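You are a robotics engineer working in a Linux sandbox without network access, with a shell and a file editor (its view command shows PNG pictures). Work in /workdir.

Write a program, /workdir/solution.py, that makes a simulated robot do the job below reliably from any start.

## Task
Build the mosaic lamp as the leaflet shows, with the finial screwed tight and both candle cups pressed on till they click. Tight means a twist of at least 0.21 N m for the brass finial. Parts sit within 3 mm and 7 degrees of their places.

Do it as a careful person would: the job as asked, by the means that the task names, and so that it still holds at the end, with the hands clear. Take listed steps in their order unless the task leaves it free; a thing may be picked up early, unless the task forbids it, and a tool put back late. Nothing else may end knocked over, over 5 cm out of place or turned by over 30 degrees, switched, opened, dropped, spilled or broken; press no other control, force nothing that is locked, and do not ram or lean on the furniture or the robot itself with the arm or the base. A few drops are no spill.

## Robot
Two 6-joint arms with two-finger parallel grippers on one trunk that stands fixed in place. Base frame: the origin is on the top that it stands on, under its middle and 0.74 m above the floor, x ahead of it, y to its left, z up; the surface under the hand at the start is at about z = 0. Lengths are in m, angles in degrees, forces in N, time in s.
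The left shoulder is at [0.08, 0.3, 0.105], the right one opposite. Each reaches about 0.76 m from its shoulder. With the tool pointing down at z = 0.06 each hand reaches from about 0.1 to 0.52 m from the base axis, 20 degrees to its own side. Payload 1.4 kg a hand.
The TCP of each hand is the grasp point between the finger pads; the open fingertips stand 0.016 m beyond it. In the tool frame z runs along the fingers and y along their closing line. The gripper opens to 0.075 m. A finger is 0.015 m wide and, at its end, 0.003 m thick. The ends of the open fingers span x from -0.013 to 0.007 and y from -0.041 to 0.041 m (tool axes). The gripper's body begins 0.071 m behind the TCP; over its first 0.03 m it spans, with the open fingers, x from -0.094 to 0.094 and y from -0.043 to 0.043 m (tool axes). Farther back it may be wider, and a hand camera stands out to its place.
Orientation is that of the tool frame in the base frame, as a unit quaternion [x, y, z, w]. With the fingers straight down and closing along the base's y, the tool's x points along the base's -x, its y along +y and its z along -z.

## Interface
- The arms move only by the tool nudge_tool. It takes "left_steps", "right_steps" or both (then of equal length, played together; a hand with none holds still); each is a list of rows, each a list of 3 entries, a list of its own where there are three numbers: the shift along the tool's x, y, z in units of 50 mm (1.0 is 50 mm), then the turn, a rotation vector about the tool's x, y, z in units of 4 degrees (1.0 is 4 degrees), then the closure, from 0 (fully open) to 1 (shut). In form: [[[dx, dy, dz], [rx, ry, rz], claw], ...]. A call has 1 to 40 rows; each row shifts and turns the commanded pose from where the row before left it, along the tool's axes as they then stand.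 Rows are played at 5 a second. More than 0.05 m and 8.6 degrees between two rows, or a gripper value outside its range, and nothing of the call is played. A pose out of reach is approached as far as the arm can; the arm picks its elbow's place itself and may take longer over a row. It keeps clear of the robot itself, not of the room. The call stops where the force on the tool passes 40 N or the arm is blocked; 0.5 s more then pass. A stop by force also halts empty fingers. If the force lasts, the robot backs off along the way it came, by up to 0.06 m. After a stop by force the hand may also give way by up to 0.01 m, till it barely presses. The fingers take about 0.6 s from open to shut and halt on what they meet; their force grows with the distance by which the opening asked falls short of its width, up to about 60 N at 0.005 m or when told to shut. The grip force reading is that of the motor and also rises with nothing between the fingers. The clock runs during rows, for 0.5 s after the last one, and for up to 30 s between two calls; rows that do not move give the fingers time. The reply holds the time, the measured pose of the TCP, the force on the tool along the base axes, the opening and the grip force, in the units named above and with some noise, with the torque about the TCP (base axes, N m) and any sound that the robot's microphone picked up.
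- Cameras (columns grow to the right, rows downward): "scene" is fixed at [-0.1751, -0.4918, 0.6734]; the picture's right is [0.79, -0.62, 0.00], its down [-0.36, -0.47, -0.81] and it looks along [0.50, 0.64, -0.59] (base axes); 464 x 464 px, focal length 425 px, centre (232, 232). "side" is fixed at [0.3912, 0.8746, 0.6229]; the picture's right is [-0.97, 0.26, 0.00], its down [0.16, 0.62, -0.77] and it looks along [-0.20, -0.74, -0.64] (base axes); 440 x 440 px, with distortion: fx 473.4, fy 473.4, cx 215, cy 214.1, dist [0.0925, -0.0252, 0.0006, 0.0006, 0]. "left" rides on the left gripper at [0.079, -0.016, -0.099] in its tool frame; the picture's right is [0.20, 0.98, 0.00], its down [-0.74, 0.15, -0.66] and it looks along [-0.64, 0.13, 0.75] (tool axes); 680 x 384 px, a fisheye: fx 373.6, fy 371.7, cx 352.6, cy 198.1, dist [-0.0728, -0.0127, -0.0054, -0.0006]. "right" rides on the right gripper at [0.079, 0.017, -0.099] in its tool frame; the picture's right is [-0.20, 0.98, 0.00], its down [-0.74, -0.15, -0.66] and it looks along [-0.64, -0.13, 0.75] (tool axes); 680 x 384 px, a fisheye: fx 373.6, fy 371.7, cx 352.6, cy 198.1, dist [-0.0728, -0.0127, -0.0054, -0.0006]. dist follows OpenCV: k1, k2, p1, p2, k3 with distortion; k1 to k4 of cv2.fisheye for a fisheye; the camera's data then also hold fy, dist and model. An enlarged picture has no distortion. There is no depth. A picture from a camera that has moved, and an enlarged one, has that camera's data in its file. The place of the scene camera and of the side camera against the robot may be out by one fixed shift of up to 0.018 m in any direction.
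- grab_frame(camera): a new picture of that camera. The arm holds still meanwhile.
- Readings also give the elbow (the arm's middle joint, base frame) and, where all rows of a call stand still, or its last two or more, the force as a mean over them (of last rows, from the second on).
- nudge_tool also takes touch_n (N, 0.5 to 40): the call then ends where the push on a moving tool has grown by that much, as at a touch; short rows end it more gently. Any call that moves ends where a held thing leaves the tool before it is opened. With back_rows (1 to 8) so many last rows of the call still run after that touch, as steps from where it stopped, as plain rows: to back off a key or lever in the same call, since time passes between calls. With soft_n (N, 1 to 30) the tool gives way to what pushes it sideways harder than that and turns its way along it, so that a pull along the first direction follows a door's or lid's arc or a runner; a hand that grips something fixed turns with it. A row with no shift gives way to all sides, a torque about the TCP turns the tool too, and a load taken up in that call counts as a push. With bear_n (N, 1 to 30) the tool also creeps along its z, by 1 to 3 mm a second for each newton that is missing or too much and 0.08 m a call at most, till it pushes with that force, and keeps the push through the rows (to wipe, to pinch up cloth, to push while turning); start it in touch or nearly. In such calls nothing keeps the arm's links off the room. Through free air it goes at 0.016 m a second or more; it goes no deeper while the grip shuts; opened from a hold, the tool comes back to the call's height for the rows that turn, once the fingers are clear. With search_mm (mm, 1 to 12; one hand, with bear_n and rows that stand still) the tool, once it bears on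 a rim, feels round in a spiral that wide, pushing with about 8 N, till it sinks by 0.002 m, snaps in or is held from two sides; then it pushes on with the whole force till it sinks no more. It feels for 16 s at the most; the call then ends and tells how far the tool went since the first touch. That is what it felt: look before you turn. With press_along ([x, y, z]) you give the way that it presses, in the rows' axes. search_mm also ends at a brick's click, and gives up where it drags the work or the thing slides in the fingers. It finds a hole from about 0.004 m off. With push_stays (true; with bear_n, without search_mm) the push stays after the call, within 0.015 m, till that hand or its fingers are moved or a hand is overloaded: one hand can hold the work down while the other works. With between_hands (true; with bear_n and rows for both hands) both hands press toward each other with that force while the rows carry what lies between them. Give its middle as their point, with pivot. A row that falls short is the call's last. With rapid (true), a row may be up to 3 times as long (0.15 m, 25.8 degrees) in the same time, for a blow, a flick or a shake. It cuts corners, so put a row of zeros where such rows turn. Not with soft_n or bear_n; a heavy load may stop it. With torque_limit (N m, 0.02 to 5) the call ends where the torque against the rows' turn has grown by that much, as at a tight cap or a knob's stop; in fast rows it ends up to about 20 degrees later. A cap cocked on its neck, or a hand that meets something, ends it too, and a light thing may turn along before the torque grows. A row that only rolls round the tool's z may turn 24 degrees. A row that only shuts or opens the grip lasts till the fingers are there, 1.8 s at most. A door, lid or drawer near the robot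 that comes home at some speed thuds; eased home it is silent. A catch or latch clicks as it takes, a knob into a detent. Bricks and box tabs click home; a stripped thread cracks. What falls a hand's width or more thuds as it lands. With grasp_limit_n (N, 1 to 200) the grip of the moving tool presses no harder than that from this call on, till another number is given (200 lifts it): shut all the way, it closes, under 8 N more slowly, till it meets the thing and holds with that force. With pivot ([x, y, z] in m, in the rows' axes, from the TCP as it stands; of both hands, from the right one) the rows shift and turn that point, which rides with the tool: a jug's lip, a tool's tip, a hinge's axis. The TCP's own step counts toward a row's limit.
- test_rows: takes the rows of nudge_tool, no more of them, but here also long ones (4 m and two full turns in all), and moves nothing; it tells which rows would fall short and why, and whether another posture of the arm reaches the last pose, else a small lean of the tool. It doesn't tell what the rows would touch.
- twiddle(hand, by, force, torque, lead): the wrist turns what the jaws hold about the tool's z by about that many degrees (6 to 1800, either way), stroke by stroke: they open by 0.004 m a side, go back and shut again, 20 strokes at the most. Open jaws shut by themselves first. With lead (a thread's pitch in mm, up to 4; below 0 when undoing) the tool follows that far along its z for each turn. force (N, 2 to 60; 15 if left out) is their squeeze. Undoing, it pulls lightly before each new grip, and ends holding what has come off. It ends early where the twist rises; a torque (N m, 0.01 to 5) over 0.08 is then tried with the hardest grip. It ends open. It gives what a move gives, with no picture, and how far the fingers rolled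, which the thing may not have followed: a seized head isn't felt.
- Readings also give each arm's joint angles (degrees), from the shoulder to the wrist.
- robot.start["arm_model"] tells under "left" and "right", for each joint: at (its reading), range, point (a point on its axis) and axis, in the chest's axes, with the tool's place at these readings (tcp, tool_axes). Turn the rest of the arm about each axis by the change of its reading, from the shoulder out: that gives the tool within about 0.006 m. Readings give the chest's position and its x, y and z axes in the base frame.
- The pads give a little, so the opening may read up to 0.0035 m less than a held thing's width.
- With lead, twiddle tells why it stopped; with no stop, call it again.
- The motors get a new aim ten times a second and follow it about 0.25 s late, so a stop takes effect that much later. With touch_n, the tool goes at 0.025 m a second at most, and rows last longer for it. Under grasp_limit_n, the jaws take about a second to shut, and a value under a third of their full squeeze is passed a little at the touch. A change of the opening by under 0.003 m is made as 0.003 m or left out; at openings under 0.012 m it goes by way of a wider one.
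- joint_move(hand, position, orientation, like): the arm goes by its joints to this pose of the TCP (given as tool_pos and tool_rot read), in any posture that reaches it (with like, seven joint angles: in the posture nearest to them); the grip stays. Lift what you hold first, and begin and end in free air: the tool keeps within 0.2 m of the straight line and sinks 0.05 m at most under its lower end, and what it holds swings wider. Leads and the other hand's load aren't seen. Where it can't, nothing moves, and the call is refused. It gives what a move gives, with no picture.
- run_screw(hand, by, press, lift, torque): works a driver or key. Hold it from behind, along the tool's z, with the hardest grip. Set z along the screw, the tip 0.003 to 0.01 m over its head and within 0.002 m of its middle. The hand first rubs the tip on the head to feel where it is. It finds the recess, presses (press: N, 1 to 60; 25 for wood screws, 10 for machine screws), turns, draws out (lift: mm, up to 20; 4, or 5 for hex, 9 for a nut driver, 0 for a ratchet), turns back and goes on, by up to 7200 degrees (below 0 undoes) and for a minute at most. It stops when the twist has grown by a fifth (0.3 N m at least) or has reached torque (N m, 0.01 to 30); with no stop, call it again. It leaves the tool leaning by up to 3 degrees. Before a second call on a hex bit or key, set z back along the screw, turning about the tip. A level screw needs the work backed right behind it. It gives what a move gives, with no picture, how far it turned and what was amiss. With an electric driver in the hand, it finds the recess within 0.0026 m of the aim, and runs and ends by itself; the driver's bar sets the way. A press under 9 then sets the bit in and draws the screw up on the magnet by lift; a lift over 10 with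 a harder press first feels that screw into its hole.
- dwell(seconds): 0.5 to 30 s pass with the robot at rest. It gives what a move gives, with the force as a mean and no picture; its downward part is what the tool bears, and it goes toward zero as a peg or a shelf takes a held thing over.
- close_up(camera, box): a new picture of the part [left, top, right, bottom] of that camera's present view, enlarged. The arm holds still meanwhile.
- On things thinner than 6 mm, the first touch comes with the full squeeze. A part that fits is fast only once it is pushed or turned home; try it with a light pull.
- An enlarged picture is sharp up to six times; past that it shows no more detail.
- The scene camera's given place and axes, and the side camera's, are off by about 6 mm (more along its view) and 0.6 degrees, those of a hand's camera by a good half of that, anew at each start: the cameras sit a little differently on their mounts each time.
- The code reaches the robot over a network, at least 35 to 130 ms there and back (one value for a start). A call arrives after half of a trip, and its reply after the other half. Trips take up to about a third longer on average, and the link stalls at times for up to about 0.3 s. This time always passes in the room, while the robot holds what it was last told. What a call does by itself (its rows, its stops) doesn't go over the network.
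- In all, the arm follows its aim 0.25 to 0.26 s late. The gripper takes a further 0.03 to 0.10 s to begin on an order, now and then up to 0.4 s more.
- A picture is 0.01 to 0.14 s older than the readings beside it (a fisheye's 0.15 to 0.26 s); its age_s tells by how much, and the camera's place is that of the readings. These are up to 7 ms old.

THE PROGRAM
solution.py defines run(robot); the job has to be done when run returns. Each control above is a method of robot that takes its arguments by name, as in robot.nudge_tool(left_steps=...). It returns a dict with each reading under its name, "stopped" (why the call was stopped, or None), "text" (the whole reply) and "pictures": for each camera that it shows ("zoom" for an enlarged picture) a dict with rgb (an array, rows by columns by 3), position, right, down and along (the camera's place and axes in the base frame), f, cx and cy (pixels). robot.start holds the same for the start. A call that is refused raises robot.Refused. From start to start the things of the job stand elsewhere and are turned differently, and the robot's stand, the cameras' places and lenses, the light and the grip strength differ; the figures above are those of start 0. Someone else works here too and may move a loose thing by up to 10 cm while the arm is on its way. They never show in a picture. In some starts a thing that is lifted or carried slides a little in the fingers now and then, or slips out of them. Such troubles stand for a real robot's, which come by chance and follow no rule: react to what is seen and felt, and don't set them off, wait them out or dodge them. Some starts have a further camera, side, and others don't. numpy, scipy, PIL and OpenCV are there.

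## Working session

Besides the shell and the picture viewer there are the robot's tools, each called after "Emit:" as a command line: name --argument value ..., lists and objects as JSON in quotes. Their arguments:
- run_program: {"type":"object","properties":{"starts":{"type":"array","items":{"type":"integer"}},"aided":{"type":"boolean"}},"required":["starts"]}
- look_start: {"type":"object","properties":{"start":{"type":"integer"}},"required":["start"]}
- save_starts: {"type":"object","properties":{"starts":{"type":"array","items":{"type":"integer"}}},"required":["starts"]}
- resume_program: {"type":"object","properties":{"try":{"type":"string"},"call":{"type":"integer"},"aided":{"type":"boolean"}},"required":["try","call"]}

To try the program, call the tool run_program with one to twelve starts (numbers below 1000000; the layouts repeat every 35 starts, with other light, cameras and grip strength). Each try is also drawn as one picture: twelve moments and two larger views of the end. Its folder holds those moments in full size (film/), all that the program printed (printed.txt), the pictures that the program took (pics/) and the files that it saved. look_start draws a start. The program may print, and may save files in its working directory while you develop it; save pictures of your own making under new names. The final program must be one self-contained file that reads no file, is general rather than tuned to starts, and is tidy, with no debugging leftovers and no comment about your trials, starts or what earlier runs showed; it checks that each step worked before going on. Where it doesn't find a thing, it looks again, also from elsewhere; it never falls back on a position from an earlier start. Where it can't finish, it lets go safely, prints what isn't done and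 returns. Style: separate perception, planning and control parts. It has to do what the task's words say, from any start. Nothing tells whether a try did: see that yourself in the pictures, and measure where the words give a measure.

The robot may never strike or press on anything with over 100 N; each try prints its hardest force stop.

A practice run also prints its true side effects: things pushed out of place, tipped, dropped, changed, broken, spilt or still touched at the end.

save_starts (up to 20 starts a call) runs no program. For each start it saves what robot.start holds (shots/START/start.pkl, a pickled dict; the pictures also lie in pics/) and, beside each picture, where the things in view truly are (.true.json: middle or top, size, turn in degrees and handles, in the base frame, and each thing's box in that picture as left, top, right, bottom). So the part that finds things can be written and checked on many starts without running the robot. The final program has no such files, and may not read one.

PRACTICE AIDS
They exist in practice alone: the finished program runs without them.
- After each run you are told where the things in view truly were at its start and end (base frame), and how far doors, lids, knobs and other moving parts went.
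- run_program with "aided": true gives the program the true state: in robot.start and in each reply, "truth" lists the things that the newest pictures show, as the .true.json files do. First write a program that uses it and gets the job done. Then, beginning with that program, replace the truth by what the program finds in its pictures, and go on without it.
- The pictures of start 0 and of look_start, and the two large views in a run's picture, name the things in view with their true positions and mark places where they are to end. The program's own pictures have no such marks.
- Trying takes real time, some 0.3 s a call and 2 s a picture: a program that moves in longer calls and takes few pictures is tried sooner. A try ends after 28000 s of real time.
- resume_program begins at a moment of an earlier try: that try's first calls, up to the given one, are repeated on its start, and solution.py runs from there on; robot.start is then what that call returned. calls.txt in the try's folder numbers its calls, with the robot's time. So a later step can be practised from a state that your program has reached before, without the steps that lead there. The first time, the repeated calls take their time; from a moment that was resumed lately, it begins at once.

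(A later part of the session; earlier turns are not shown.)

```bash
cd /workdir && cat src/80_job*
```

```text
# ======================================================================================
# The job
# ======================================================================================

ATTEMPTS = 8


class Job:
    def __init__(self, robot):
        self.scene = Scene(KINDS)
        reply = robot.dwell(seconds=1.0)
        self.arms = {hand: Arm(robot, hand, self.scene.estimate, reply) for hand in HANDS}
        self.arm = self.arms["left"]      # the arm at work; the other one keeps out of its way

    # ---- getting about ----

    def go(self, hand, joints):
        """Brings an arm to a posture over whatever is in the way, the other arm parked."""
        for other in self.arms.values():
            if other.hand != hand:
                self.park(other)
        self.arm = self.arms[hand]
        self.travel(self.arm, joints)

    def travel(self, arm, joints):
        load = apply(arm.grip, arm.part.shape.hull) if arm.part else None
        arm.view, arm.trim = None, arm.trim / 2
        arm.follow(Room(self.scene).route(arm.hand, arm.aim, joints, Body(arm.opening, load)),
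                   0.025 if arm.part else 0.04)

    def park(self, arm):
        if abs(arm.aim - posture(arm.hand, PARKED)).max() > 3 * DEG:
            self.travel(arm, posture(arm.hand, PARKED))

    def hover(self, hand, tool, height=0.0):
        joints = self.scene.estimate.joints(hand, moved(tool, UP * height))
        if joint_room(joints) < -DEG:
            raise Trouble(f"a pose is out of the {hand} arm's reach")
        self.go(hand, joints)

    # ---- finding the parts ----

    def scan(self, parts, height):
        """Looks for parts from where the arm is, checking each find in a close-up."""
        scene, look = self.scene, self.arm.look()
        scene.calibrate(look)
        failed = set()
        for part in parts:
            if part.mark or part.kind in failed:
                continue
            if not any(scene.confirm(self.arm.look(apply(at, part.shape.hull)), part, at, height)
                       for at in scene.candidates(look, part.kind)[:2]):
                failed.add(part.kind)
        return look

    def survey(self):
        """Looks the table over with both hands, finding the parts and calibrating the arms."""
        scene, looks = self.scene, []
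        for hand in HANDS:
            for number, degrees in enumerate(SURVEY):
                self.go(hand, posture(hand, degrees))
                if number < 3:
                    scene.calibrate_fingers(self.arm.look(), self.arm.opening)
                looks.append(self.scan(scene.parts, 0.5 * MM))
        for look in looks:
            scene.calibrate(look)
        scene.work_area = [scene.place(part)[:3, 3] for part in scene.known()]
        dev_scene(self)  #DEV

    def search(self, part):
        """Looks for a part from where the arm is, and then from all over."""
        part.mark = None
        self.scan([part], 3 * MM)
        outlooks = plan_search(Room(self.scene), self.arm.hand)
        while outlooks and not part.mark:
            self.go(*outlooks.pop(0))
            self.scan([part], 3 * MM)
        if not part.mark:
            raise Trouble(f"the {part.kind} is nowhere to be seen")
        self.scene.work_area.append(self.scene.place(part)[:3, 3])
        dev_say("found", self.scene.place(part)[:3, 3] / MM)  #DEV

    def close_ups(self, points):
        """Gives close-ups of points: from where the arm is if it sees them, then from elsewhere."""
        if self.arm.sees(points):
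            yield self.arm.look(points)
        for hand, tool in islice(plan_views(Room(self.scene), points.mean(0)), 3):
            self.hover(hand, tool)
            self.scene.calibrate(self.arm.look())
            yield self.arm.look(points)

    def find_lamp(self):
        """Finds the foot anew, and with it all that is built on it."""
        scene = self.scene
        before = scene.foot.mark and scene.place(scene.foot)
        self.search(scene.foot)
        for part in scene.known():
            if part.built_in and part is not scene.foot:
                shift = (scene.place(scene.foot) - before)[:3, 3] * [1, 1, 0]
                scene.assume(part, moved(scene.place(part), shift), 2 * MM, MM, 0.5 * DEG)

    def measure_stem(self):
        shoulder = self.scene.place(self.scene.foot) @ pose(UP * SHOULDER_HEIGHT)
        score, yaw = 0.0, 0.0
        for look in self.close_ups(apply(shoulder, SHOULDER.solids[0].hull)):
            score, yaw = max((score, yaw), self.scene.measure_stem(look))
            if score > CLEAR_SCORE:
                break
        if score < GOOD_SCORE:
            raise Trouble("the square stem is not to be made out")
        self.scene.stem_yaw = yaw

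    def target(self, step):
        """The upright pose in which a step's part is to rest."""
        base = self.scene.place(self.scene.parts[step.base])
        return pose(apply(base, np.array([step.x, 0, step.entry]) * MM) - UP * step.rise,
                    UP * (self.scene.stem_yaw + 90 * DEG))

    # ---- taking a part ----

    def take(self, part, hand, tool, height):
        """Grasps a part with the tool at this pose, after a last look from a height above."""
        scene, expected = self.scene, self.scene.place(part)
        self.hover(hand, tool, height)
        arm = self.arm
        if not scene.follow(arm.look(apply(expected, part.shape.hull)), part, 4 * MM):
            part.mark = None
            raise Trouble(f"the {part.kind} is not where it was")
        shift, turn = difference(scene.place(part), expected).reshape(2, 3)
        tool = moved(tool, shift, UP * turn[2])
        arm.open(clear_opening(part.kind))
        arm.sink(moved(tool, UP * 4 * MM), 2)
        arm.glide(tool, 3 * MM)
        if height_over(arm, tool) > 4 * MM:
            scene.obstacles.append(beside_fingertips(tool, arm.opening))
            raise Trouble(f"the fingers met something beside the {part.kind}")
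        arm.shut(HOLDS[part.kind].force)
        grip, part.mark = inverse(arm.tool) @ scene.place(part), None
        dev_say("shut", arm.opening, difference(arm.tool, tool) * DEV_UNITS)  #DEV
        if abs(arm.opening - HOLDS[part.kind].width * MM + 2 * MM) > 5 * MM:
            raise Trouble(f"the fingers did not close on the {part.kind}")
        grip[1, 3] = 0
        arm.part, arm.grip = part, grip

    def take_anyhow(self, part, tilts, height):
        """Grasps a part in the easiest way, with no regard to where it goes."""
        at = self.scene.place(part)
        plan = plan_transfer(Room(self.scene, part), part.kind, tilts, at, height, at, height)
        if plan is None:
            raise Trouble(f"no hand can reach the {part.kind}")
        dev_say("anyhow", part.kind, *plan.dbg)  #DEV
        self.take(part, plan.hand, plan.place, height)

    def plan(self, step, source):
        part = self.scene.parts[step.part]
        return plan_transfer(Room(self.scene, part), part.kind, tilts_for(part.kind),
                             source, PICK_HOVER, self.target(step), step.hover)

    def set_aside(self, step):
        """Sets the held part down where a part has stood, and from where it can be built in."""
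        scene, arm, part = self.scene, self.arm, self.arm.part
        spots = plan_setting_down(Room(scene), arm.hand, part.kind, arm.grip, scene.free_spots(part))
        if not spots:
            raise Trouble(f"there is no room to set the {part.kind} down")
        spot = next((spot for spot in spots if self.plan(step, spot)), spots[0])
        dev_say("aside", spot[:3, 3] / MM)  #DEV
        self.hover(arm.hand, spot @ inverse(arm.grip), SET_HOVER)
        arm.sink(moved(spot, UP * 0.012), 2)
        lower(arm, moved(spot, -UP * 2 * MM))
        scene.assume(part, under_part(arm, spot), 2 * MM, MM, 0.3 * DEG)
        self.let_go(PICK_HOVER)

    def fetch(self, step):
        """Brings a step's part from the table to above its place, by way of a new grip if need be."""
        scene, part = self.scene, self.scene.parts[step.part]
        plan = self.plan(step, scene.place(part))
        if plan is None:
            self.take_anyhow(part, TILTS, PICK_HOVER)
            self.arm.glide(moved(self.arm.pose, UP * PICK_HOVER))
            self.set_aside(step)
            plan = self.plan(step, scene.place(part))
        if plan is None:
            raise Trouble(f"no hand can bring the {part.kind} to its place")
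        dev_say("plan", part.kind, *plan.dbg)  #DEV
        self.take(part, plan.hand, plan.pick, PICK_HOVER)
        self.arm.glide(moved(self.arm.pose, UP * PICK_HOVER))
        self.hover(plan.hand, plan.place, step.hover)

    # ---- putting it in its place ----

    def line_up(self, step):
        """Looks at the held part above its base, to learn just where the two are."""
        scene, arm, part = self.scene, self.arm, self.arm.part
        base = scene.parts[step.base]
        before = self.target(step)  #DEV
        if base.kind == "bracket":
            seat = self.target(next(other for other in STEPS if other.part == step.base))
            scene.assume(base, pose(seat[:3, 3], UP * yaw_of(scene.place(base))),
                         0.5 * MM, 0.4 * MM, 0.2 * DEG)
        overview = arm.look()
        scene.calibrate(overview)
        look = arm.look(np.vstack([apply(at, part.shape.solids[0].hull)
                                   for at in (arm.pose, self.target(step))]))
        grip = scene.measure_grip(look, part, arm.grip)
        if grip is None:
            raise Trouble(f"the {part.kind} does not sit in the fingers as it should")
        dev_say("grip", difference(grip, arm.grip) * DEV_UNITS, "opening", arm.opening)  #DEV
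        arm.grip = grip
        scene.follow(look, base, MM)
        dev_say("base", base in look.sighted, [p.kind for p in overview.sighted if p.built_in], (self.target(step) - before)[:3, 3] / MM, "from foot", (self.target(step) - scene.place(scene.foot))[:3, 3] / MM)  #DEV
        if not any(seen.built_in for seen in overview.sighted | look.sighted):
            raise Trouble("the lamp is not where it was")

    def seat(self, step):
        """The step's target, turned as nearly like the held part as its shape allows."""
        target, held = self.target(step), self.arm.pose
        period = self.arm.part.shape.turn_period
        turn = wrap(yaw_of(target) - yaw_of(held), period) if period else 0
        return pose(target[:3, 3], UP * (yaw_of(held) + turn))

    def join(self, step):
        """Brings the held part home, from above its place or from part of the way."""
        arm, kind = self.arm, self.arm.part.kind
        if height_over(arm, self.target(step)) > step.rise + 5 * MM:
            self.line_up(step)
            arm.sink(moved(self.seat(step), UP * (step.rise + 3 * MM)), 4)
            dev_say("above", difference(arm.pose, moved(self.seat(step), UP * (step.rise + 3 * MM))) * DEV_UNITS)  #DEV
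        seat = self.seat(step)
        slide_on(arm, moved(seat, UP * LOOSE_HEIGHT.get(kind, 0)))
        if kind == "cup":
            press_home(arm, seat)
        elif kind == "finial":
            screwing = Screwing(arm, seat, turning_range(
                Room(self.scene), arm.hand, seat, arm.grip, step.rise, clear_opening(kind)))
            screwing.run_down()
            screwing.tighten()

    def let_go(self, rise):
        """Opens the fingers and draws the hand straight up."""
        if self.arm.part:
            self.arm.release()
        self.arm.rise(rise)
        self.arm.open(OPEN)

    def find_on_lamp(self, step, height=0.0):
        """Looks for a step's part about this high over its seat; a second look follows
        where the first one leaves a doubt.  Tells whether it rests in its place."""
        scene, part = self.scene, self.scene.parts[step.part]
        guess, sightings = moved(self.target(step), UP * height), 0
        scene.assume(part, guess, 1.5 * MM, 4 * MM, 3 * DEG)
        for look in self.close_ups(apply(guess, part.shape.hull)):
            sightings += scene.follow(look, part, 2 * MM)
            scene.calibrate(look)
            dev_say("placed", sightings, difference(scene.place(part), self.target(step)) * DEV_UNITS, dev_truth(part.kind, guess))  #DEV
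            if sightings == 2 or sightings and self.is_seated(step):
                break
        if not sightings:
            part.mark = None
        return self.is_seated(step)

    def is_seated(self, step):
        part = self.scene.parts[step.part]
        if not part.mark:
            return False
        at = inverse(self.target(step)) @ self.scene.place(part)
        return max(length(at[:2, 3]), abs(at[2, 3])) < 2.8 * MM and tilt_of(at) < 4.5 * DEG

    def leave(self, step):
        """Lets go of the part on the lamp; tells whether it rests in its place."""
        height = height_over(self.arm, self.target(step))
        self.let_go(step.hover - height)
        return self.find_on_lamp(step, height if height > 4 * MM else 0.0)

    def true_up(self, step):
        """Turns the bracket to the middle of its play on the square stem."""
        part = self.scene.parts[step.part]
        for _ in range(2):
            skew = wrap(yaw_of(self.scene.place(part)) - yaw_of(self.target(step)), np.pi)
            if abs(skew) > 1.3 * DEG:
                self.take_anyhow(part, TILTS, step.hover)
                self.arm.glide(under_part(self.arm, self.seat(step)))
                if not self.leave(step):
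                    raise Trouble(f"the {part.kind} did not stay in its place")

    # ---- a step as a whole ----

    def build(self, step):
        """One attempt at a step, from wherever its part is now."""
        scene, part = self.scene, self.scene.parts[step.part]
        if not scene.foot.mark:
            self.find_lamp()
        if not self.arm.part:
            if self.is_seated(step) and part.kind != "finial":
                return
            if part.kind == "bracket":
                self.measure_stem()
            if not part.mark:
                self.search(part)
            if scene.is_on_table(part):
                self.fetch(step)
            else:
                height = max(step.hover - (scene.place(part) - self.target(step))[2, 3], SET_HOVER)
                self.take_anyhow(part, tilts_for(part.kind), height)
                draw_off(self.arm, height)
        self.join(step)
        if not self.leave(step):
            raise Trouble(f"the {part.kind} does not rest in its place")
        if part.kind == "bracket":
            self.true_up(step)

    def recover(self, step, afresh):
        """Gets clear after a failed attempt.  With afresh, a held part goes back on the table."""
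        arm, part = self.arm, self.scene.parts[step.part]
        offset = (arm.pose - self.target(step))[:3, 3] if self.scene.foot.mark else np.ones(3)
        is_over_lamp = length(offset[:2]) < 0.03
        if not arm.part:
            if arm.closure:
                arm.open(clear_opening(part.kind))
                self.let_go(step.hover + HOLDS[part.kind].pinch * MM - offset[2]
                            if is_over_lamp else PICK_HOVER)
            if (is_over_lamp or afresh) and self.scene.foot.mark and not part.mark:
                self.find_on_lamp(step)
        elif is_over_lamp and not draw_off(arm, step.hover - offset[2]):
            self.leave(step)
        elif afresh or not is_over_lamp:
            self.set_aside(step)
            self.find_lamp()

    def carry_out(self, step):
        for attempt in range(ATTEMPTS):
            try:
                if attempt:
                    self.recover(step, afresh=attempt % 2 == 0)
                self.build(step)
                self.scene.parts[step.part].built_in = True
                return
            except Trouble as trouble:
                print(f"Attempt {attempt + 1} at the {KINDS[step.part]} failed: {trouble}.")
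                dev_say("TROUBLE", trouble, dev_truth(KINDS[step.part], self.arm.tool))  #DEV
        self.recover(step, afresh=True)
        raise Trouble(f"the {KINDS[step.part]} cannot be built in")

    def withdraw(self):
        """Brings the hands clear; what is still held is first set down where it is."""
        if self.arm.part:
            lower(self.arm, moved(self.arm.pose, -UP * self.arm.pose[2, 3]))
            self.let_go(PICK_HOVER)
        for arm in self.arms.values():
            self.park(arm)


def run(robot):
    job = Job(robot)
    try:
        job.survey()
        for step in STEPS:
            dev_checkpoint(job, step)  #DEV
            job.carry_out(step)
        print("The lamp is built.")
    except Trouble as trouble:
        missing = ", ".join(part.kind for part in job.scene.parts if not part.built_in)
        print(f"Stopped, as {trouble}.  Not built in: {missing}.")
    try:
        job.withdraw()
    except Trouble as trouble:
        print(f"The hands are not parked, as {trouble}.")
```

```bash
cd /workdir && cat src/20_shapes* src/30_vision* src/31_search*
```

```text
# ======================================================================================
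# Geometry: solids and the edges that they show
# ======================================================================================

class Lathe:
    """A solid of revolution about z.

    The profile lists (radius, height) in mm, from the bottom outward, upward and inward.
    A third number marks a corner that shows as an edge, and says how round it is, in mm.
    """
    CELL, BORDER = 0.1 * MM, 6 * MM

    def __init__(self, profile, x=0.0, blur=0.1):
        self.origin = np.array([x * MM, 0, 0])
        self.corners = np.array([corner[:2] for corner in profile]) * MM
        self.blur = blur * MM
        self.radius, self.top = self.corners.max(0)
        self.bottom = self.corners[:, 1].min()
        circle = np.linspace(0, 2 * np.pi, 16, endpoint=False)
        self.hull = self.origin + np.array([(r * np.cos(angle), r * np.sin(angle), z)
                                            for r, z in self.corners for angle in circle])
        sides = np.roll(self.corners, -1, 0) - self.corners
        normals = unit(sides[:, ::-1] * [1, -1])
        rings, walls = [], []
        for i, (r, z) in enumerate(self.corners):
            sharp = len(profile[i]) > 2
            for angle in np.linspace(0, 2 * np.pi, int(2 * np.pi * r / MM), endpoint=False):
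                rings.append([r, z, angle, *normals[i - 1], *normals[i], sharp,
                              profile[i][2] * MM if sharp else self.blur])
                rings[-1].append(i)  #DEV
            count = round(length(sides[i]) / MM) if normals[i, 0] > 0.05 else 0
            for share in (np.arange(count) + 0.5) / max(count, 1):
                walls.append([*(self.corners[i] + share * sides[i]), *normals[i]])
                walls[-1].append(i + share)  #DEV
        self.rings, self.walls = np.array(rings).T, np.array(walls).T
        self.tags, self.rings, self.walls = (self.rings[-1], self.walls[-1]), self.rings[:-1], self.walls[:-1]  #DEV
        size = (self.corners.max(0) - [0, self.bottom] + 2 * self.BORDER) / self.CELL
        solid = np.zeros(size[::-1].astype(int), np.uint8)
        outline = (self.corners - [0, self.bottom] + self.BORDER) / self.CELL
        outline[self.corners[:, 0] == 0, 0] = 0
        cv2.fillPoly(solid, [outline.round().astype(np.int32)], 1)
        self.depths = self.CELL * (cv2.distanceTransform(1 - solid, cv2.DIST_L2, 5)
                                   - cv2.distanceTransform(solid, cv2.DIST_L2, 5))

    def distance(self, points):
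        """Distance from the surface, below 0 inside; it levels off at BORDER."""
        x, y, z = np.moveaxis(points - self.origin, -1, 0)
        rows, columns = self.depths.shape
        row = np.clip((z - self.bottom + self.BORDER) / self.CELL + 0.5, 0, rows - 1)
        column = np.clip((np.hypot(x, y) + self.BORDER) / self.CELL + 0.5, 0, columns - 1)
        return self.depths[row.astype(int), column.astype(int)]

    def edges(self, eye):
        """Rows of point, direction and blur along the edges and the outline seen from eye."""
        x, y, height = eye - self.origin
        away, bearing = max(np.hypot(x, y), 1e-6), np.arctan2(y, x)
        r, z, angle, r1, z1, r2, z2, sharp, blur = self.rings
        out, up = away * np.cos(angle - bearing) - r, height - z
        before, after = r1 * out + z1 * up > 0, r2 * out + z2 * up > 0
        cos, sin = np.cos(angle), np.sin(angle)
        found = [np.c_[r * cos, r * sin, z, -sin, cos, 0 * r, blur]
                 [np.where(sharp > 0, before | after, before != after)]]
        tags = [self.tags[0][np.where(sharp > 0, before | after, before != after)]]  #DEV
        r, z, nr, nz = self.walls
        grazing = (nr * r - nz * (height - z)) / (nr * away)
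        for side in (-1, 1):
            angle = bearing + side * np.arccos(np.clip(grazing, -1, 1))
            cos, sin = np.cos(angle), np.sin(angle)
            found.append(np.c_[r * cos, r * sin, z, -nz * cos, -nz * sin, nr,
                               0 * r + self.blur][abs(grazing) < 1])
            tags.append(self.tags[1][abs(grazing) < 1])  #DEV
        found = np.vstack(found)
        found[:, :3] += self.origin
        found = np.c_[found, np.concatenate(tags) + 100 * self.number]  #DEV
        return found

    def hides(self, points, eye, margin):
        """Which points the solid, grown by margin, hides from the eye."""
        centre = self.origin + UP * (self.top + self.bottom) / 2
        extent = np.hypot(self.radius, (self.top - self.bottom) / 2) + abs(margin)
        rays = unit(eye - points)
        middle = ((centre - points) * rays).sum(1)
        miss = np.linalg.norm(points + rays * middle[:, None] - centre, axis=1)
        half = np.sqrt(np.maximum(extent ** 2 - miss ** 2, 0))
        near = np.maximum(middle - half, 3 * abs(margin))
        far = np.minimum(middle + half, np.linalg.norm(eye - points, axis=1))
        hit = far > near
        steps = near[hit, None] + np.outer((far - near)[hit], np.linspace(0, 1, 48) ** 1.5)
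        hit[hit] = (self.distance(points[hit, None] + rays[hit, None] * steps[..., None])
                    < margin).any(1)
        return hit


class Block:
    """A convex solid, given by its corners in mm, and the lines on it that show as edges."""

    def __init__(self, corners, lines=(), spacing=1.0):
        self.hull = np.array(corners, float) * MM
        self.planes = np.unique(ConvexHull(self.hull).equations.round(7), axis=0)
        self.lines = np.reshape(
            [np.r_[(start + share * (end - start)) * MM, unit(end - start), 0.1 * MM]
             for start, end in np.array(lines, float)
             for share in np.linspace(0.1, 0.9, round(length(end - start) / spacing))], (-1, 7))
        self.lines = np.c_[self.lines, -np.ones(len(self.lines))]  #DEV

    def edges(self, eye):
        return self.lines

    def hides(self, points, eye, margin):
        """Which points the solid, grown by margin, hides from the eye."""
        outside = points @ self.planes[:, :3].T + self.planes[:, 3] - margin
        leaving = (eye - points) @ self.planes[:, :3].T + 1e-15
        enter = np.where(leaving < 0, -outside / leaving, 0).max(1, initial=0)
        return enter < np.where(leaving > 0, -outside / leaving, 1).min(1, initial=1)


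class Shape:
    """Solids that move as one.  It looks alike after each turn_period; 0 means round."""

    def __init__(self, *solids, turn_period=0.0):
        self.solids, self.turn_period = solids, turn_period
        self.hull = np.vstack([solid.hull for solid in solids])
        self.height = self.hull[:, 2].max()
        self.radius = np.hypot(*self.hull[:, :2].T).max()
        self.middle = UP * self.height / 2
        for k, solid in enumerate(solids): solid.number = k  #DEV

    def edges(self, eye, most):
        found = thinned(np.vstack([solid.edges(eye) for solid in self.solids]), most)
        return found[~self.hides(found[:, :3], eye, -0.25 * MM)]

    def hides(self, points, eye, margin):
        return np.any([solid.hides(points, eye, margin) for solid in self.solids], axis=0)


def thinned(rows, most):
    return rows[np.linspace(0, len(rows) - 1, min(len(rows), most)).astype(int)]


# ======================================================================================
# Perception: fitting shapes to pictures
# ======================================================================================

class Picture:
    """One picture of a hand camera, plain (fisheye) or enlarged, with its lens."""

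    def __init__(self, data):
        self.rgb = np.asarray(data["rgb"], np.uint8)
        self.focal = np.array([data["f"], data.get("fy", data["f"])], float)
        self.centre = np.array([data["cx"], data["cy"]], float) - 0.8
        self.size = np.array(self.rgb.shape[1::-1])
        self.angles = np.linspace(0, 1.3, 400)
        if data.get("model") == "fisheye":
            self.radii = self.angles * np.polyval([*data["dist"][::-1], 1], self.angles ** 2)
        else:
            self.radii = np.tan(self.angles)
        self.read_pose = pose(data["position"], Rotation.from_matrix(np.c_[data["right"], data["down"], data["along"]]).as_matrix())  #DEV
        self.gradients = {}

    def project(self, points):
        """Pixels of points given in the camera's frame."""
        across = np.maximum(np.hypot(points[..., 0], points[..., 1]), 1e-12)
        radius = np.interp(np.arctan2(across, points[..., 2]), self.angles, self.radii)
        return self.centre + self.focal * points[..., :2] * (radius / across)[..., None]

    def rays(self, pixels):
        flat = (pixels - self.centre) / self.focal
        angle = np.interp(np.linalg.norm(flat, axis=-1), self.radii, self.angles)[..., None]
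        return np.concatenate([unit(flat) * np.sin(angle), np.cos(angle)], -1)

    def shows(self, points, border=4):
        pixels = self.project(points)
        inside = (pixels > border) & (pixels < self.size - 1 - border)
        return inside.all(-1) & (unit(points)[..., 2] > 0.6)

    def box_round(self, points):
        """A square round those of the points that are in view; None if it takes up the view."""
        pixels = self.project(points[self.shows(points, -10)])
        side = max(np.ptp(pixels, axis=0).max() + 40, 140) if len(pixels) else np.inf
        if side > self.size.min():
            return None
        corner = np.clip((pixels.min(0) + pixels.max(0) - side) / 2, 0, self.size - side)
        return [int(value) for value in (*corner, *(corner.astype(int) + side))]

    def edge_strength(self, pixels, normals, blur):
        """How much more the colour changes across than along each given edge, per pixel."""
        if blur not in self.gradients:
            smooth = cv2.GaussianBlur(np.sqrt(self.rgb + np.float32(20)), (0, 0), blur)
            dx, dy = (cv2.Scharr(smooth, -1, *order, scale=blur / 32) for order in ((1, 0), (0, 1)))
            self.gradients[blur] = np.dstack([(dx * dx - dy * dy).sum(2), (2 * dx * dy).sum(2)])
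        tensor = cv2.remap(self.gradients[blur], pixels.astype(np.float32), None, cv2.INTER_CUBIC)
        x, y = normals[..., 0], normals[..., 1]
        return np.sqrt(np.maximum(tensor[..., 0] * (x * x - y * y) + tensor[..., 1] * 2 * x * y, 0))


@dataclass
class Fit:
    """A shape's pose in a camera's frame, as one picture shows it."""
    pose: np.ndarray
    root: np.ndarray      # root @ difference(other pose, pose) + rest is the misfit in sigmas
    rest: np.ndarray
    score: float          # the share of the edges in view that were found
    seen: float           # the share of the edges that nothing else hides

    def blend(self, guess, spread):
        """The likeliest pose, given a guess and its covariance too, and by how many sigmas
        the fit differs from that guess."""
        misfit = self.root @ difference(guess, self.pose) + self.rest
        weighed = np.linalg.solve(np.eye(6) + self.root @ spread @ self.root.T, misfit)
        return (moved(guess, *(-spread @ self.root.T @ weighed).reshape(2, 3)),
                np.sqrt(misfit @ weighed))


class Outline:
    """The edges that a shape shows at a pose in a picture; screens are (thing, pose)."""

    def __init__(self, picture, shape, at, screens, most=300):
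        edges = shape.edges(inverse(at)[:3, 3], 2 * most)
        points = apply(at, edges[:, :3])
        free = picture.shows(points)
        for screen, where in screens:
            back = inverse(where)
            free[free] = ~screen.hides(apply(back, points[free]), back[:3, 3], 0.8 * MM)
        self.picture, self.seen = picture, free.mean()
        self.edges = thinned(edges[free], most)

    def at(self, frame):
        """Pixels, normals, their change with the pose, and pixels per metre of the edges."""
        points = apply(frame, self.edges[:, :3])
        pixels = self.picture.project(points)
        slopes = (self.picture.project(points[:, None] + 1e-5 * np.eye(3)) - pixels[:, None]) / 1e-5
        along = np.einsum("ni,nij->nj", self.edges[:, 3:6] @ frame[:3, :3].T, slopes)
        normals = unit(along[:, ::-1] * [1, -1])
        by_shift = np.einsum("nij,nj->ni", slopes, normals)
        change = np.c_[by_shift, np.cross(points - frame[:3, 3], by_shift)]
        return pixels, normals, change, np.linalg.norm(by_shift, axis=1)


def slide_to_edges(outline, at, reach):
    """The pose slid across the line of sight, by up to reach, to where edges match best."""
    picture = outline.picture
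    pixels, normals, _, scale = outline.at(at)
    pick = slice(None, None, max(1, len(pixels) // 120))
    span = reach * np.median(scale)
    blur = 1.0 if span < 24 else 2.0 if span < 60 else 3.0
    steps = np.arange(-np.ceil(span / blur), np.ceil(span / blur) + 1) * blur
    shifts = np.array([s for s in product(steps, steps) if np.hypot(*s) <= span + blur])
    strength = picture.edge_strength(pixels[pick, None] + shifts, normals[pick, None], blur)
    match = (strength / (strength + 0.6)).mean(0)
    best = shifts[np.argmax(match * (1 - 0.15 * (shifts ** 2).sum(1) / (span + blur) ** 2))]
    middle = apply(at, outline.edges[:, :3].mean(0))
    return moved(at, picture.rays(picture.project(middle) + best) * length(middle) - middle)


def nearest_edges(picture, pixels, normals, window, blur):
    """For each model edge the way, in pixels along its normal, to an edge, and its strength."""
    steps = np.linspace(-1.5, 1.5, 25) * window[:, None]
    strength = picture.edge_strength(pixels[:, None] + steps[..., None] * normals[:, None],
                                     normals[:, None], blur)
    left, middle, right = strength[:, :-2], strength[:, 1:-1], strength[:, 2:]
    appeal = np.sqrt(middle) * np.exp(-0.5 * (steps[:, 1:-1] / window[:, None]) ** 2)
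    appeal *= (middle >= left) & (middle > right)
    best = np.arange(len(pixels)), appeal.argmax(1)
    bend = np.maximum(2 * middle[best] - left[best] - right[best], 1e-6)
    way = steps[:, 1:-1][best] + np.clip((right[best] - left[best]) / bend, -1, 1) * window / 16
    return way, middle[best] * (appeal[best] > 0)


def model_error(at, pixels, scale, blur):
    """The covariance of a fit's errors that do not average out over its edges."""
    size = length(pixels.std(0))
    along = at[:3, 3] * (0.002 + (0.2 + 0.5 * blur.mean()) / size)
    across = 0.05 * MM + 0.15 / np.median(scale)
    return block_diag(np.outer(along, along) + across ** 2 * np.eye(3),
                      (0.2 * DEG + 0.4 / size) ** 2 * np.eye(3))


def fit_shape(picture, shape, guess, spread, screens=(), reach=0.0):
    """Fits a shape to a picture, from a guessed pose in the camera's frame.

    spread is the guess's covariance (6 x 6) and reach how far to look across the line of
    sight first.  Gives None if too little of the shape is in view.
    """
    at, prior = guess, np.linalg.inv(spread)
    outline = Outline(picture, shape, at, screens)
    if reach and len(outline.edges) >= 20:
        at = slide_to_edges(outline, at, reach)
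    for window, renew in ((1.0, reach > 0), (0.8, False), (0.5, True), (0.3, False), (0.2, True),
                          (0.15, False), (0.15, False)):
        if renew:
            outline = Outline(picture, shape, at, screens)
        if len(outline.edges) < 20:
            return None
        pixels, normals, change, scale = outline.at(at)
        blur = outline.edges[:, 6] * scale
        way, strength = nearest_edges(picture, pixels, normals,
                                      1 + window * (1 + MM * scale) + blur, 0.7 if window < 0.6 else 1.0)
        sigma = np.hypot(0.3 + 0.3 * window * (1 + MM * scale), blur)
        clear = strength ** 2 / (strength ** 2 + 0.2 ** 2)
        step, off = np.zeros(6), difference(at, guess)
        for _ in range(4):
            agree = 1 / (1 + ((way - change @ step) / (1.5 * sigma)) ** 2) ** 2
            rows = change * (0.1 * clear * agree / sigma ** 2)[:, None]
            knowledge = rows.T @ change
            step = np.linalg.solve(knowledge + prior, rows.T @ way - prior @ off)
        at = moved(at, step[:3], step[3:])
    root = np.linalg.cholesky(knowledge + np.diag([1, 1, 1, 0.01, 0.01, 0.01])).T
    rest = np.linalg.solve(root.T, knowledge @ step - rows.T @ way)
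    doubt = np.linalg.inv(np.linalg.cholesky(
        np.eye(6) + root @ model_error(at, pixels, scale, blur) @ root.T))
    fit = Fit(at, doubt @ root, doubt @ rest, float((clear * np.sqrt(agree)).mean()), outline.seen)
    fit.dbg = (outline, pixels, normals, way, strength, agree * clear, change, step)  #DEV
    return fit


def best_of(fits):
    return max(filter(None, fits), key=lambda fit: fit.score, default=None)


# ======================================================================================
# Perception: searching a picture for parts
# ======================================================================================

SEARCH_CELL = 0.03
COLOUR_OF = {"blue bead": "blue", "red bead": "red", "candle": "white", "shade": "blue"}


def colour_mask(picture, colour):
    red, green, blue = np.moveaxis(cv2.blur(picture.rgb, (3, 3)) + np.float32(6), 2, 0)
    return {"brass": (blue < 0.62 * green) & (red > 0.85 * green) & (red < 2.2 * green),
            "blue": (blue > 1.3 * red) & (blue > 1.05 * green),
            "red": (red > 1.8 * green) & (red > 1.8 * blue),
            "white": (green > 70) & (blue > 0.66 * red) & (red > 0.8 * green)}[colour]


def outline_match(picture, camera, shape, at, placings):
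    """How well edges back the outline that a shape has at a pose, for placings near that."""
    edges = shape.edges(apply(inverse(at), camera[:3, 3]), 90)
    seen = inverse(camera) @ placings
    points, along = (np.einsum("kij,nj->nki", seen[:, :3, :3], edges[:, i:i + 3]) for i in (0, 3))
    pixels = picture.project(points + seen[:, :3, 3])
    ahead = picture.project(points + seen[:, :3, 3] + MM * along) - pixels
    strength = picture.edge_strength(pixels, unit(ahead[..., ::-1] * [1, -1]), 1.5)
    return (strength / (strength + 0.6)).mean(0)


def likely_places(picture, camera, kind, spots, is_vacant):
    """The likeliest upright poses of a part near the given spots, by colour and outline."""
    shape = SHAPES[kind]
    core = Shape(shape.solids[0])
    mask = colour_mask(picture, COLOUR_OF.get(kind, "brass")).astype(np.float32)
    probes = core.middle + 0.75 * (thinned(core.hull, 23) - core.middle)
    share = 0.6 if kind == "candle" else 0.35
    steps = np.arange(-SEARCH_CELL / 2, SEARCH_CELL / 2, 2 * MM)
    cell = np.array(list(product(steps, steps, [0])))
    back, found = inverse(camera), []
    for spot in spots[picture.shows(apply(back, spots + core.middle), -20)]:
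        pixels = picture.project(apply(back, (spot + cell)[:, None] + probes)).astype(np.float32)
        places = spot + cell[cv2.remap(mask, pixels, None, cv2.INTER_NEAREST).mean(1) > share]
        if len(places):
            placings = np.tile(np.eye(4), (len(places), 1, 1))
            placings[:, :3, 3] = places
            match = outline_match(picture, camera, core, pose(spot), placings)
            found.append((match.max(), places[match.argmax()]))
    peaks = []
    for match, place in sorted(found, key=lambda entry: -entry[0]):
        if (len(peaks) < 3 and match > 0.22 and is_vacant(place, core.radius)
                and all(length(place - peak) > 1.6 * core.radius for peak in peaks)):
            peaks.append(place)
    for place in peaks:
        turned = [pose(place, yaw * UP) for yaw in np.arange(0, shape.turn_period or DEG, 4 * DEG)]
        yield max(turned, key=lambda at: outline_match(picture, camera, shape, at, at[None])[0])


def fit_fingers(picture, hand, opening):
    """Fits the tool's pose in its own camera's frame, by the fingers' outline."""
    shape, mount = gripper_shape(opening), CAMERA_MOUNT[hand]
    across, along = np.arange(-7, 7.1, 0.7) * MM, np.arange(-14, 14.1, 1.4) * MM
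    placings = np.array([pose(mount[:3, :3] @ shift) for shift in product(across, across, along)])
    match = outline_match(picture, mount, shape, np.eye(4), placings)
    return fit_shape(picture, shape, inverse(mount) @ placings[match.argmax()],
                     covariance(5 * MM, 0.3 * DEG))
```

```bash
cd /workdir && cat src/35_map* src/38_scene*
```

```text
# ======================================================================================
# Perception: one estimate of the arms' errors and the parts' places, from all pictures
# ======================================================================================

@dataclass(eq=False)
class View:
    """Where a picture was taken: the joints as read, and the unknowns for their play."""
    hand: str
    joints: np.ndarray
    play: np.ndarray


@dataclass(eq=False)
class Mark:
    """A pose at which something stands still: a first guess, and the unknowns that mend it."""
    guess: np.ndarray
    unknowns: np.ndarray


@dataclass(eq=False)
class Sighting:
    """A mark (or with none, the hand's own fingers) as fitted in a view."""
    view: View
    mark: Mark
    fit: Fit
    linear: tuple = None


class Estimate:
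    """Least squares over all sightings.

    For each arm it holds the offsets of its joints, their sag, and the errors in the pose
    of its base and of its camera.  Poses in the room that come from here are true ones.
    """
    ARM_SIGMAS = np.r_[np.array([1.5, 0.7, 0.7, 2.5, 1.5, 2.5]) * DEG,
                       1e-6, 0.01, 0.01, 0.04, 0.04, 0.04,
                       np.array([10, 8, 5]) * MM, np.array([0.3, 0.3, 0.3]) * DEG,
                       np.array([2.2, 2.2, 4.5]) * MM, np.array([0.2, 0.2, 0.2]) * DEG]
    PLAY_SIGMAS = np.array([0.13, 0.05, 0.05, 0.1, 0.1, 0.12]) * DEG
    USUAL_SAG = np.array([0, 0.016, 0.005, 0.11, 0.11, 0.05])

    def __init__(self):
        self.values, self.sigmas, self.spread = np.zeros(0), np.zeros(0), np.zeros((0, 0))
        self.arms = {hand: self.new_unknowns(self.ARM_SIGMAS) for hand in HANDS}
        self.sightings = []

    def new_unknowns(self, sigmas):
        self.values = np.r_[self.values, np.zeros(len(sigmas))]
        self.sigmas = np.r_[self.sigmas, sigmas]
        self.spread = block_diag(self.spread, np.diag(sigmas) ** 2)
        return np.arange(len(self.values) - len(sigmas), len(self.values))

    def new_view(self, hand, joints):
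        return View(hand, joints, self.new_unknowns(self.PLAY_SIGMAS))

    def new_mark(self, guess, sigmas):
        return Mark(guess, self.new_unknowns(sigmas))

    def place(self, mark):
        return moved(mark.guess, *self.values[mark.unknowns].reshape(2, 3))

    def base(self, hand):
        shift, turn = self.values[self.arms[hand][12:18]].reshape(2, 3)
        return pose(ARM_BASE[hand] + shift, turn) @ pose(-ARM_BASE[hand])

    def mount(self, hand):
        return CAMERA_MOUNT[hand] @ pose(*self.values[self.arms[hand][18:]].reshape(2, 3))

    def joint_errors(self, hand, joints, view=None):
        offsets, sag = self.values[self.arms[hand][:12]].reshape(2, 6)
        play = self.values[view.play] if view else 0
        return offsets + (self.USUAL_SAG + sag) * weight_levers(hand, joints) + play

    def tool(self, hand, joints, view=None):
        """The tool's true pose at these readings, with the joints' play as in the view."""
        return self.base(hand) @ tool_pose(hand, joints + self.joint_errors(hand, joints, view))

    def joints(self, hand, tool, view=None):
        """The readings at which the tool truly has this pose, or None."""
        joints = joints_for(hand, inverse(self.base(hand)) @ tool)
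        if joints is None:
            return None
        return joints - self.joint_errors(hand, joints - self.values[self.arms[hand][:6]], view)

    def camera(self, view):
        return self.tool(view.hand, view.joints, view) @ self.mount(view.hand)

    def predict(self, view, mark):
        """A mark's pose in the camera's frame, the unknowns behind it and its slopes by them."""
        hand, arm = view.hand, self.arms[view.hand]
        if mark is None:
            seen = inverse(self.mount(hand))
            return seen, arm[18:], -lever(seen[:3, 3])
        back, place = inverse(self.camera(view)), self.place(mark)
        seen, into_camera = back @ place, block_diag(back[:3, :3], back[:3, :3])
        joints = view.joints + self.joint_errors(hand, view.joints, view)
        by_joints = (lever(place[:3, 3] - self.tool(hand, view.joints, view)[:3, 3])
                     @ jacobian(hand, joints))
        by_arm = np.c_[by_joints, by_joints, by_joints * weight_levers(hand, view.joints),
                       lever(place[:3, 3] - ARM_BASE[hand])]
        return (seen, np.r_[view.play, arm, mark.unknowns],
                np.c_[-into_camera @ by_arm, -lever(seen[:3, 3]), into_camera])

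    def expect(self, view, mark):
        """A mark's pose in the camera's frame, and its covariance."""
        seen, unknowns, slopes = self.predict(view, mark)
        return seen, slopes @ self.spread[np.ix_(unknowns, unknowns)] @ slopes.T

    def surprise(self, view, mark, fit):
        """By how many sigmas a fit differs from what was expected of the mark."""
        return fit.blend(*self.expect(view, mark))[1]

    def add(self, view, mark, fit):
        self.sightings.append(Sighting(view, mark, fit))
        for _ in range(6):
            if self.improve() < 0.001:
                break

    def improve(self):
        """One robust Gauss-Newton step; gives its size."""
        knowledge, pull = np.diag(self.sigmas ** -2), -self.values / self.sigmas ** 2
        for sighting in self.sightings:
            is_new = sighting.linear is None
            unknowns, misfit, slopes = self.misfit(sighting)
            weight = 1 if is_new else 1 / (1 + misfit @ misfit / 25)
            knowledge[np.ix_(unknowns, unknowns)] += weight * slopes.T @ slopes
            pull[unknowns] -= weight * slopes.T @ misfit
        scale = np.outer(self.sigmas, self.sigmas)
        self.spread = np.linalg.inv(knowledge * scale) * scale
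        step = self.spread @ pull
        self.values = self.values + step
        return abs(step).max()

    def misfit(self, sighting):
        """A sighting's unknowns, misfit and slopes; worked out anew when the unknowns change."""
        if sighting.linear:
            unknowns, values, misfit, slopes = sighting.linear
            if abs(self.values[unknowns] - values).max() < 0.003:
                return unknowns, misfit + slopes @ (self.values[unknowns] - values), slopes
        fit = sighting.fit
        seen, unknowns, slopes = self.predict(sighting.view, sighting.mark)
        misfit, slopes = fit.root @ difference(seen, fit.pose) + fit.rest, fit.root @ slopes
        sighting.linear = unknowns, self.values[unknowns], misfit, slopes
        return unknowns, misfit, slopes


# ======================================================================================
# Perception: where the parts are
# ======================================================================================

TRAY_FLOOR = 4 * MM
TABLE_SPOTS = np.array(list(product(np.arange(0.06, 0.56, SEARCH_CELL),
                                    np.arange(-0.72, 0.73, SEARCH_CELL), [TRAY_FLOOR])))
CLEAR_SCORE, SURE_SCORE, GOOD_SCORE, FAINT_SCORE = 0.78, 0.53, 0.42, 0.3
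GRIP_SIGMAS = np.array([0.9 * MM, 0.4 * MM, 0.9 * MM, 0.6 * DEG, 1.5 * DEG, 1.0 * DEG])


@dataclass(eq=False)
class Part:
    kind: str
    mark: Mark = None         # None while the part is in a hand or its place is not known
    home: Mark = None         # where it was first seen
    built_in: bool = False

    @property
    def shape(self):
        return SHAPES[self.kind]


@dataclass(eq=False)
class Look:
    """A picture, its view, and the shapes of the hand and its load in the camera's frame."""
    picture: Picture
    view: View
    hand_shapes: list
    sighted: set = field(default_factory=set)


class Scene:
    """Keeps the parts' places up to date from the looks that it is given."""

    def __init__(self, kinds):
        self.estimate = Estimate()
        self.parts = [Part(kind, built_in=kind == "foot") for kind in kinds]
        self.foot = self.parts[kinds.index("foot")]
        self.work_area = []       # points between which nothing but the parts stands
        self.obstacles = []       # points at which the fingers met something unknown
        self.stem_yaw = 0.0
        self.trial = self.estimate.new_unknowns([3 * MM] * 3 + [0.1 * DEG, 0.1 * DEG, 5 * DEG])

    def known(self):
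        return [part for part in self.parts if part.mark]

    def place(self, part):
        return self.estimate.place(part.mark)

    def is_on_table(self, part):
        return self.place(part)[2, 3] < 0.02

    def assume(self, part, at, across, height, tilt):
        """Starts a part's place afresh from a guess and its sigmas."""
        yaw = 5 * DEG if part.shape.turn_period else 1e-4
        part.mark = self.estimate.new_mark(at, [across, across, height, tilt, tilt, yaw])

    def screens(self, look, part, seen):
        """All that may hide some of a part with this pose in the camera's frame."""
        def cone(shape, at):
            rays = unit(apply(at, shape.hull))
            middle = unit(rays.mean(0))
            return middle, np.arccos((rays @ middle).min())

        back, found = inverse(self.estimate.camera(look.view)), list(look.hand_shapes)
        middle, width = cone(part.shape, seen)
        for other in self.known():
            at = back @ self.place(other)
            other_middle, other_width = cone(other.shape, at)
            if other is not part and middle @ other_middle > np.cos(width + other_width):
                found.append((other.shape, at))
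        return found

    def fit(self, look, part, least_seen, slack=0.0):
        """Fits a part near where it is expected; None if too little of it would be in view."""
        guess, spread = self.estimate.expect(look.view, part.mark)
        if look.picture.shows(apply(guess, part.shape.hull)).mean() < 0.8 * least_seen:
            return None
        reach = min(2.5 * np.sqrt(spread[0, 0] + spread[1, 1]), 0.025) + slack
        spread = 3 * spread + covariance(MM + slack / 2, 0.3 * DEG)
        fit = fit_shape(look.picture, part.shape, guess, spread,
                        self.screens(look, part, guess), reach)
        if fit: dev_fit(look, part.kind, fit, self.estimate.surprise(look.view, part.mark, fit))  #DEV
        return fit if fit and fit.seen > least_seen else None

    def keep(self, look, part, fit):
        self.estimate.add(look.view, part.mark, fit)
        look.sighted.add(part)

    def calibrate(self, look):
        """Refines the estimate by the parts that the look shows where they are expected."""
        def coverage(part):
            seen = self.estimate.predict(look.view, part.mark)[0]
            return look.picture.shows(apply(seen, part.shape.hull), 20).mean() - length(seen[:3, 3])

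        for part in sorted(set(self.known()) - look.sighted, key=coverage, reverse=True):
            fit = self.fit(look, part, 0.3 if part.built_in else 0.5)
            if (fit and fit.score > GOOD_SCORE
                    and self.estimate.surprise(look.view, part.mark, fit) < 5):
                self.keep(look, part, fit)

    def calibrate_fingers(self, look, opening):
        fit = fit_fingers(look.picture, look.view.hand, opening)
        if fit: dev_fit(look, "fingers", fit, self.estimate.surprise(look.view, None, fit))  #DEV
        if fit and fit.score > 0.6:
            self.estimate.add(look.view, None, fit)

    def follow(self, look, part, slack):
        """Finds a part that may have shifted by up to slack; tells whether it did."""
        fit = self.fit(look, part, 0.08, slack)
        if not fit or fit.score < GOOD_SCORE:
            return False
        if self.estimate.surprise(look.view, part.mark, fit) > 4.5:
            self.assume(part, self.place(part), 0.01, 2 * MM, 0.5 * DEG)
        self.keep(look, part, fit)
        return True

    def candidates(self, look, kind):
        """Poses at which a look seems to show such a part standing, the likeliest first."""
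        camera = self.estimate.camera(look.view)
        spots = TABLE_SPOTS - UP * (TRAY_FLOOR if kind == "foot" else 0)
        spots = spots[np.linalg.norm(spots - camera[:3, 3], axis=1) < 0.48]
        fits = [self.fit(look, Part(kind, Mark(at, self.trial)), 0.6 if kind == "foot" else 0.8)
                for at in likely_places(look.picture, camera, kind, spots, self.is_vacant)]
        fits = [fit for fit in fits if fit and fit.score > FAINT_SCORE]
        return [camera @ fit.pose for fit in sorted(fits, key=lambda fit: -fit.score)]

    def confirm(self, look, part, at, height):
        """Takes a candidate for the part if a close look bears it out; height is its z's sigma."""
        seen = inverse(self.estimate.camera(look.view)) @ at
        fit = fit_shape(look.picture, part.shape, seen, covariance(4 * MM, DEG),
                        self.screens(look, part, seen), 2 * MM)
        if fit: dev_fit(look, "new " + part.kind, fit, 0)  #DEV
        if not fit or fit.score < (GOOD_SCORE if part.kind == "foot" else SURE_SCORE):
            return False
        floor = 0 if part.kind == "foot" else TRAY_FLOOR
        self.assume(part, pose([*at[:2, 3], floor], UP * yaw_of(at)), 0.05, height, 0.1 * DEG)
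        if self.estimate.surprise(look.view, part.mark, fit) > 6:
            part.mark = None
            return False
        part.home = part.home or part.mark
        self.keep(look, part, fit)
        return True

    def measure_stem(self, look):
        """How clearly a look shows the square stem, as a score, and how the stem is turned."""
        foot, camera = self.place(self.foot), self.estimate.camera(look.view)
        upright, shoulder = camera[2, :3], apply(foot, UP * SHOULDER_HEIGHT)
        spread = covariance(2 * MM, 0.3 * DEG)
        spread[3:, 3:] += np.outer(upright, upright) * (10 * DEG) ** 2
        screens = self.screens(look, self.foot, inverse(camera) @ foot)
        best = best_of(fit_shape(look.picture, SHOULDER, inverse(camera) @ pose(shoulder, UP * yaw),
                                 spread, screens, 2 * MM) for yaw in np.arange(0, 90, 7.5) * DEG)
        if best: dev_fit(look, "stem", best, 0); dev_say("stem", wrap(yaw_of(camera @ best.pose), 90 * DEG) / DEG, best.score)  #DEV
        return (best.score, wrap(yaw_of(camera @ best.pose), 90 * DEG)) if best else (0.0, 0.0)

    def is_vacant(self, point, radius):
        """Whether something round could stand there beside the known parts."""
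        return all(length((apply(self.place(part), solid.origin) - point)[:2])
                   > 0.8 * (radius + solid.radius)
                   for part in self.known() if self.is_on_table(part)
                   for solid in part.shape.solids if isinstance(solid, Lathe))

    def free_spots(self, part):
        """Poses at which parts have stood, and that now have room for this one."""
        owners = [part] if part.shape.turn_period else self.parts
        spots = [self.estimate.place(owner.home) for owner in owners if owner.home]
        return [spot for spot in spots if self.is_vacant(spot[:3, 3], part.shape.solids[0].radius)]

    def measure_grip(self, look, part, grip):
        """The pose of a held part in the tool's frame, given the last known one, from which
        it may have slid down or swung round the fingers' line.  None if it isn't seen."""
        def fit_from(guess):
            for reach in (6 * MM, 0, 0):
                fit = fit_shape(look.picture, part.shape, guess, covariance(3 * MM, 4 * DEG),
                                look.hand_shapes[:1], reach)
                guess = fit.pose if fit else guess
            return fit

        tool = inverse(self.estimate.mount(look.view.hand))
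        fit = fit_from(tool @ grip)
        if not fit or fit.score < CLEAR_SCORE:
            swung = (pose(PAD_MIDDLE, (0, swing * DEG, 0)) @ pose(-PAD_MIDDLE) @ grip
                     for swing in (-20, -10, 0, 10, 20))
            other = best_of(fit_from(tool @ guess @ pose(-UP * slide * MM))
                            for guess, slide in product(swung, (0, 8)))
            if other and other.score > (fit.score + 0.06 if fit else 0):
                fit = other
        if fit: dev_fit(look, "held " + part.kind, fit, 0)  #DEV
        if not fit or fit.score < GOOD_SCORE:
            return None
        axes = block_diag(tool[:3, :3], tool[:3, :3]) * GRIP_SIGMAS
        seen, surprise = fit.blend(tool @ grip, axes @ axes.T)
        dev_say("raw grip", difference(inverse(tool) @ fit.pose, grip) * DEV_UNITS, fit.score, float(surprise))  #DEV
        if surprise > 3.5:
            seen = fit.blend(tool @ grip, surprise ** 2 * axes @ axes.T)[0]
        return inverse(tool) @ seen
```

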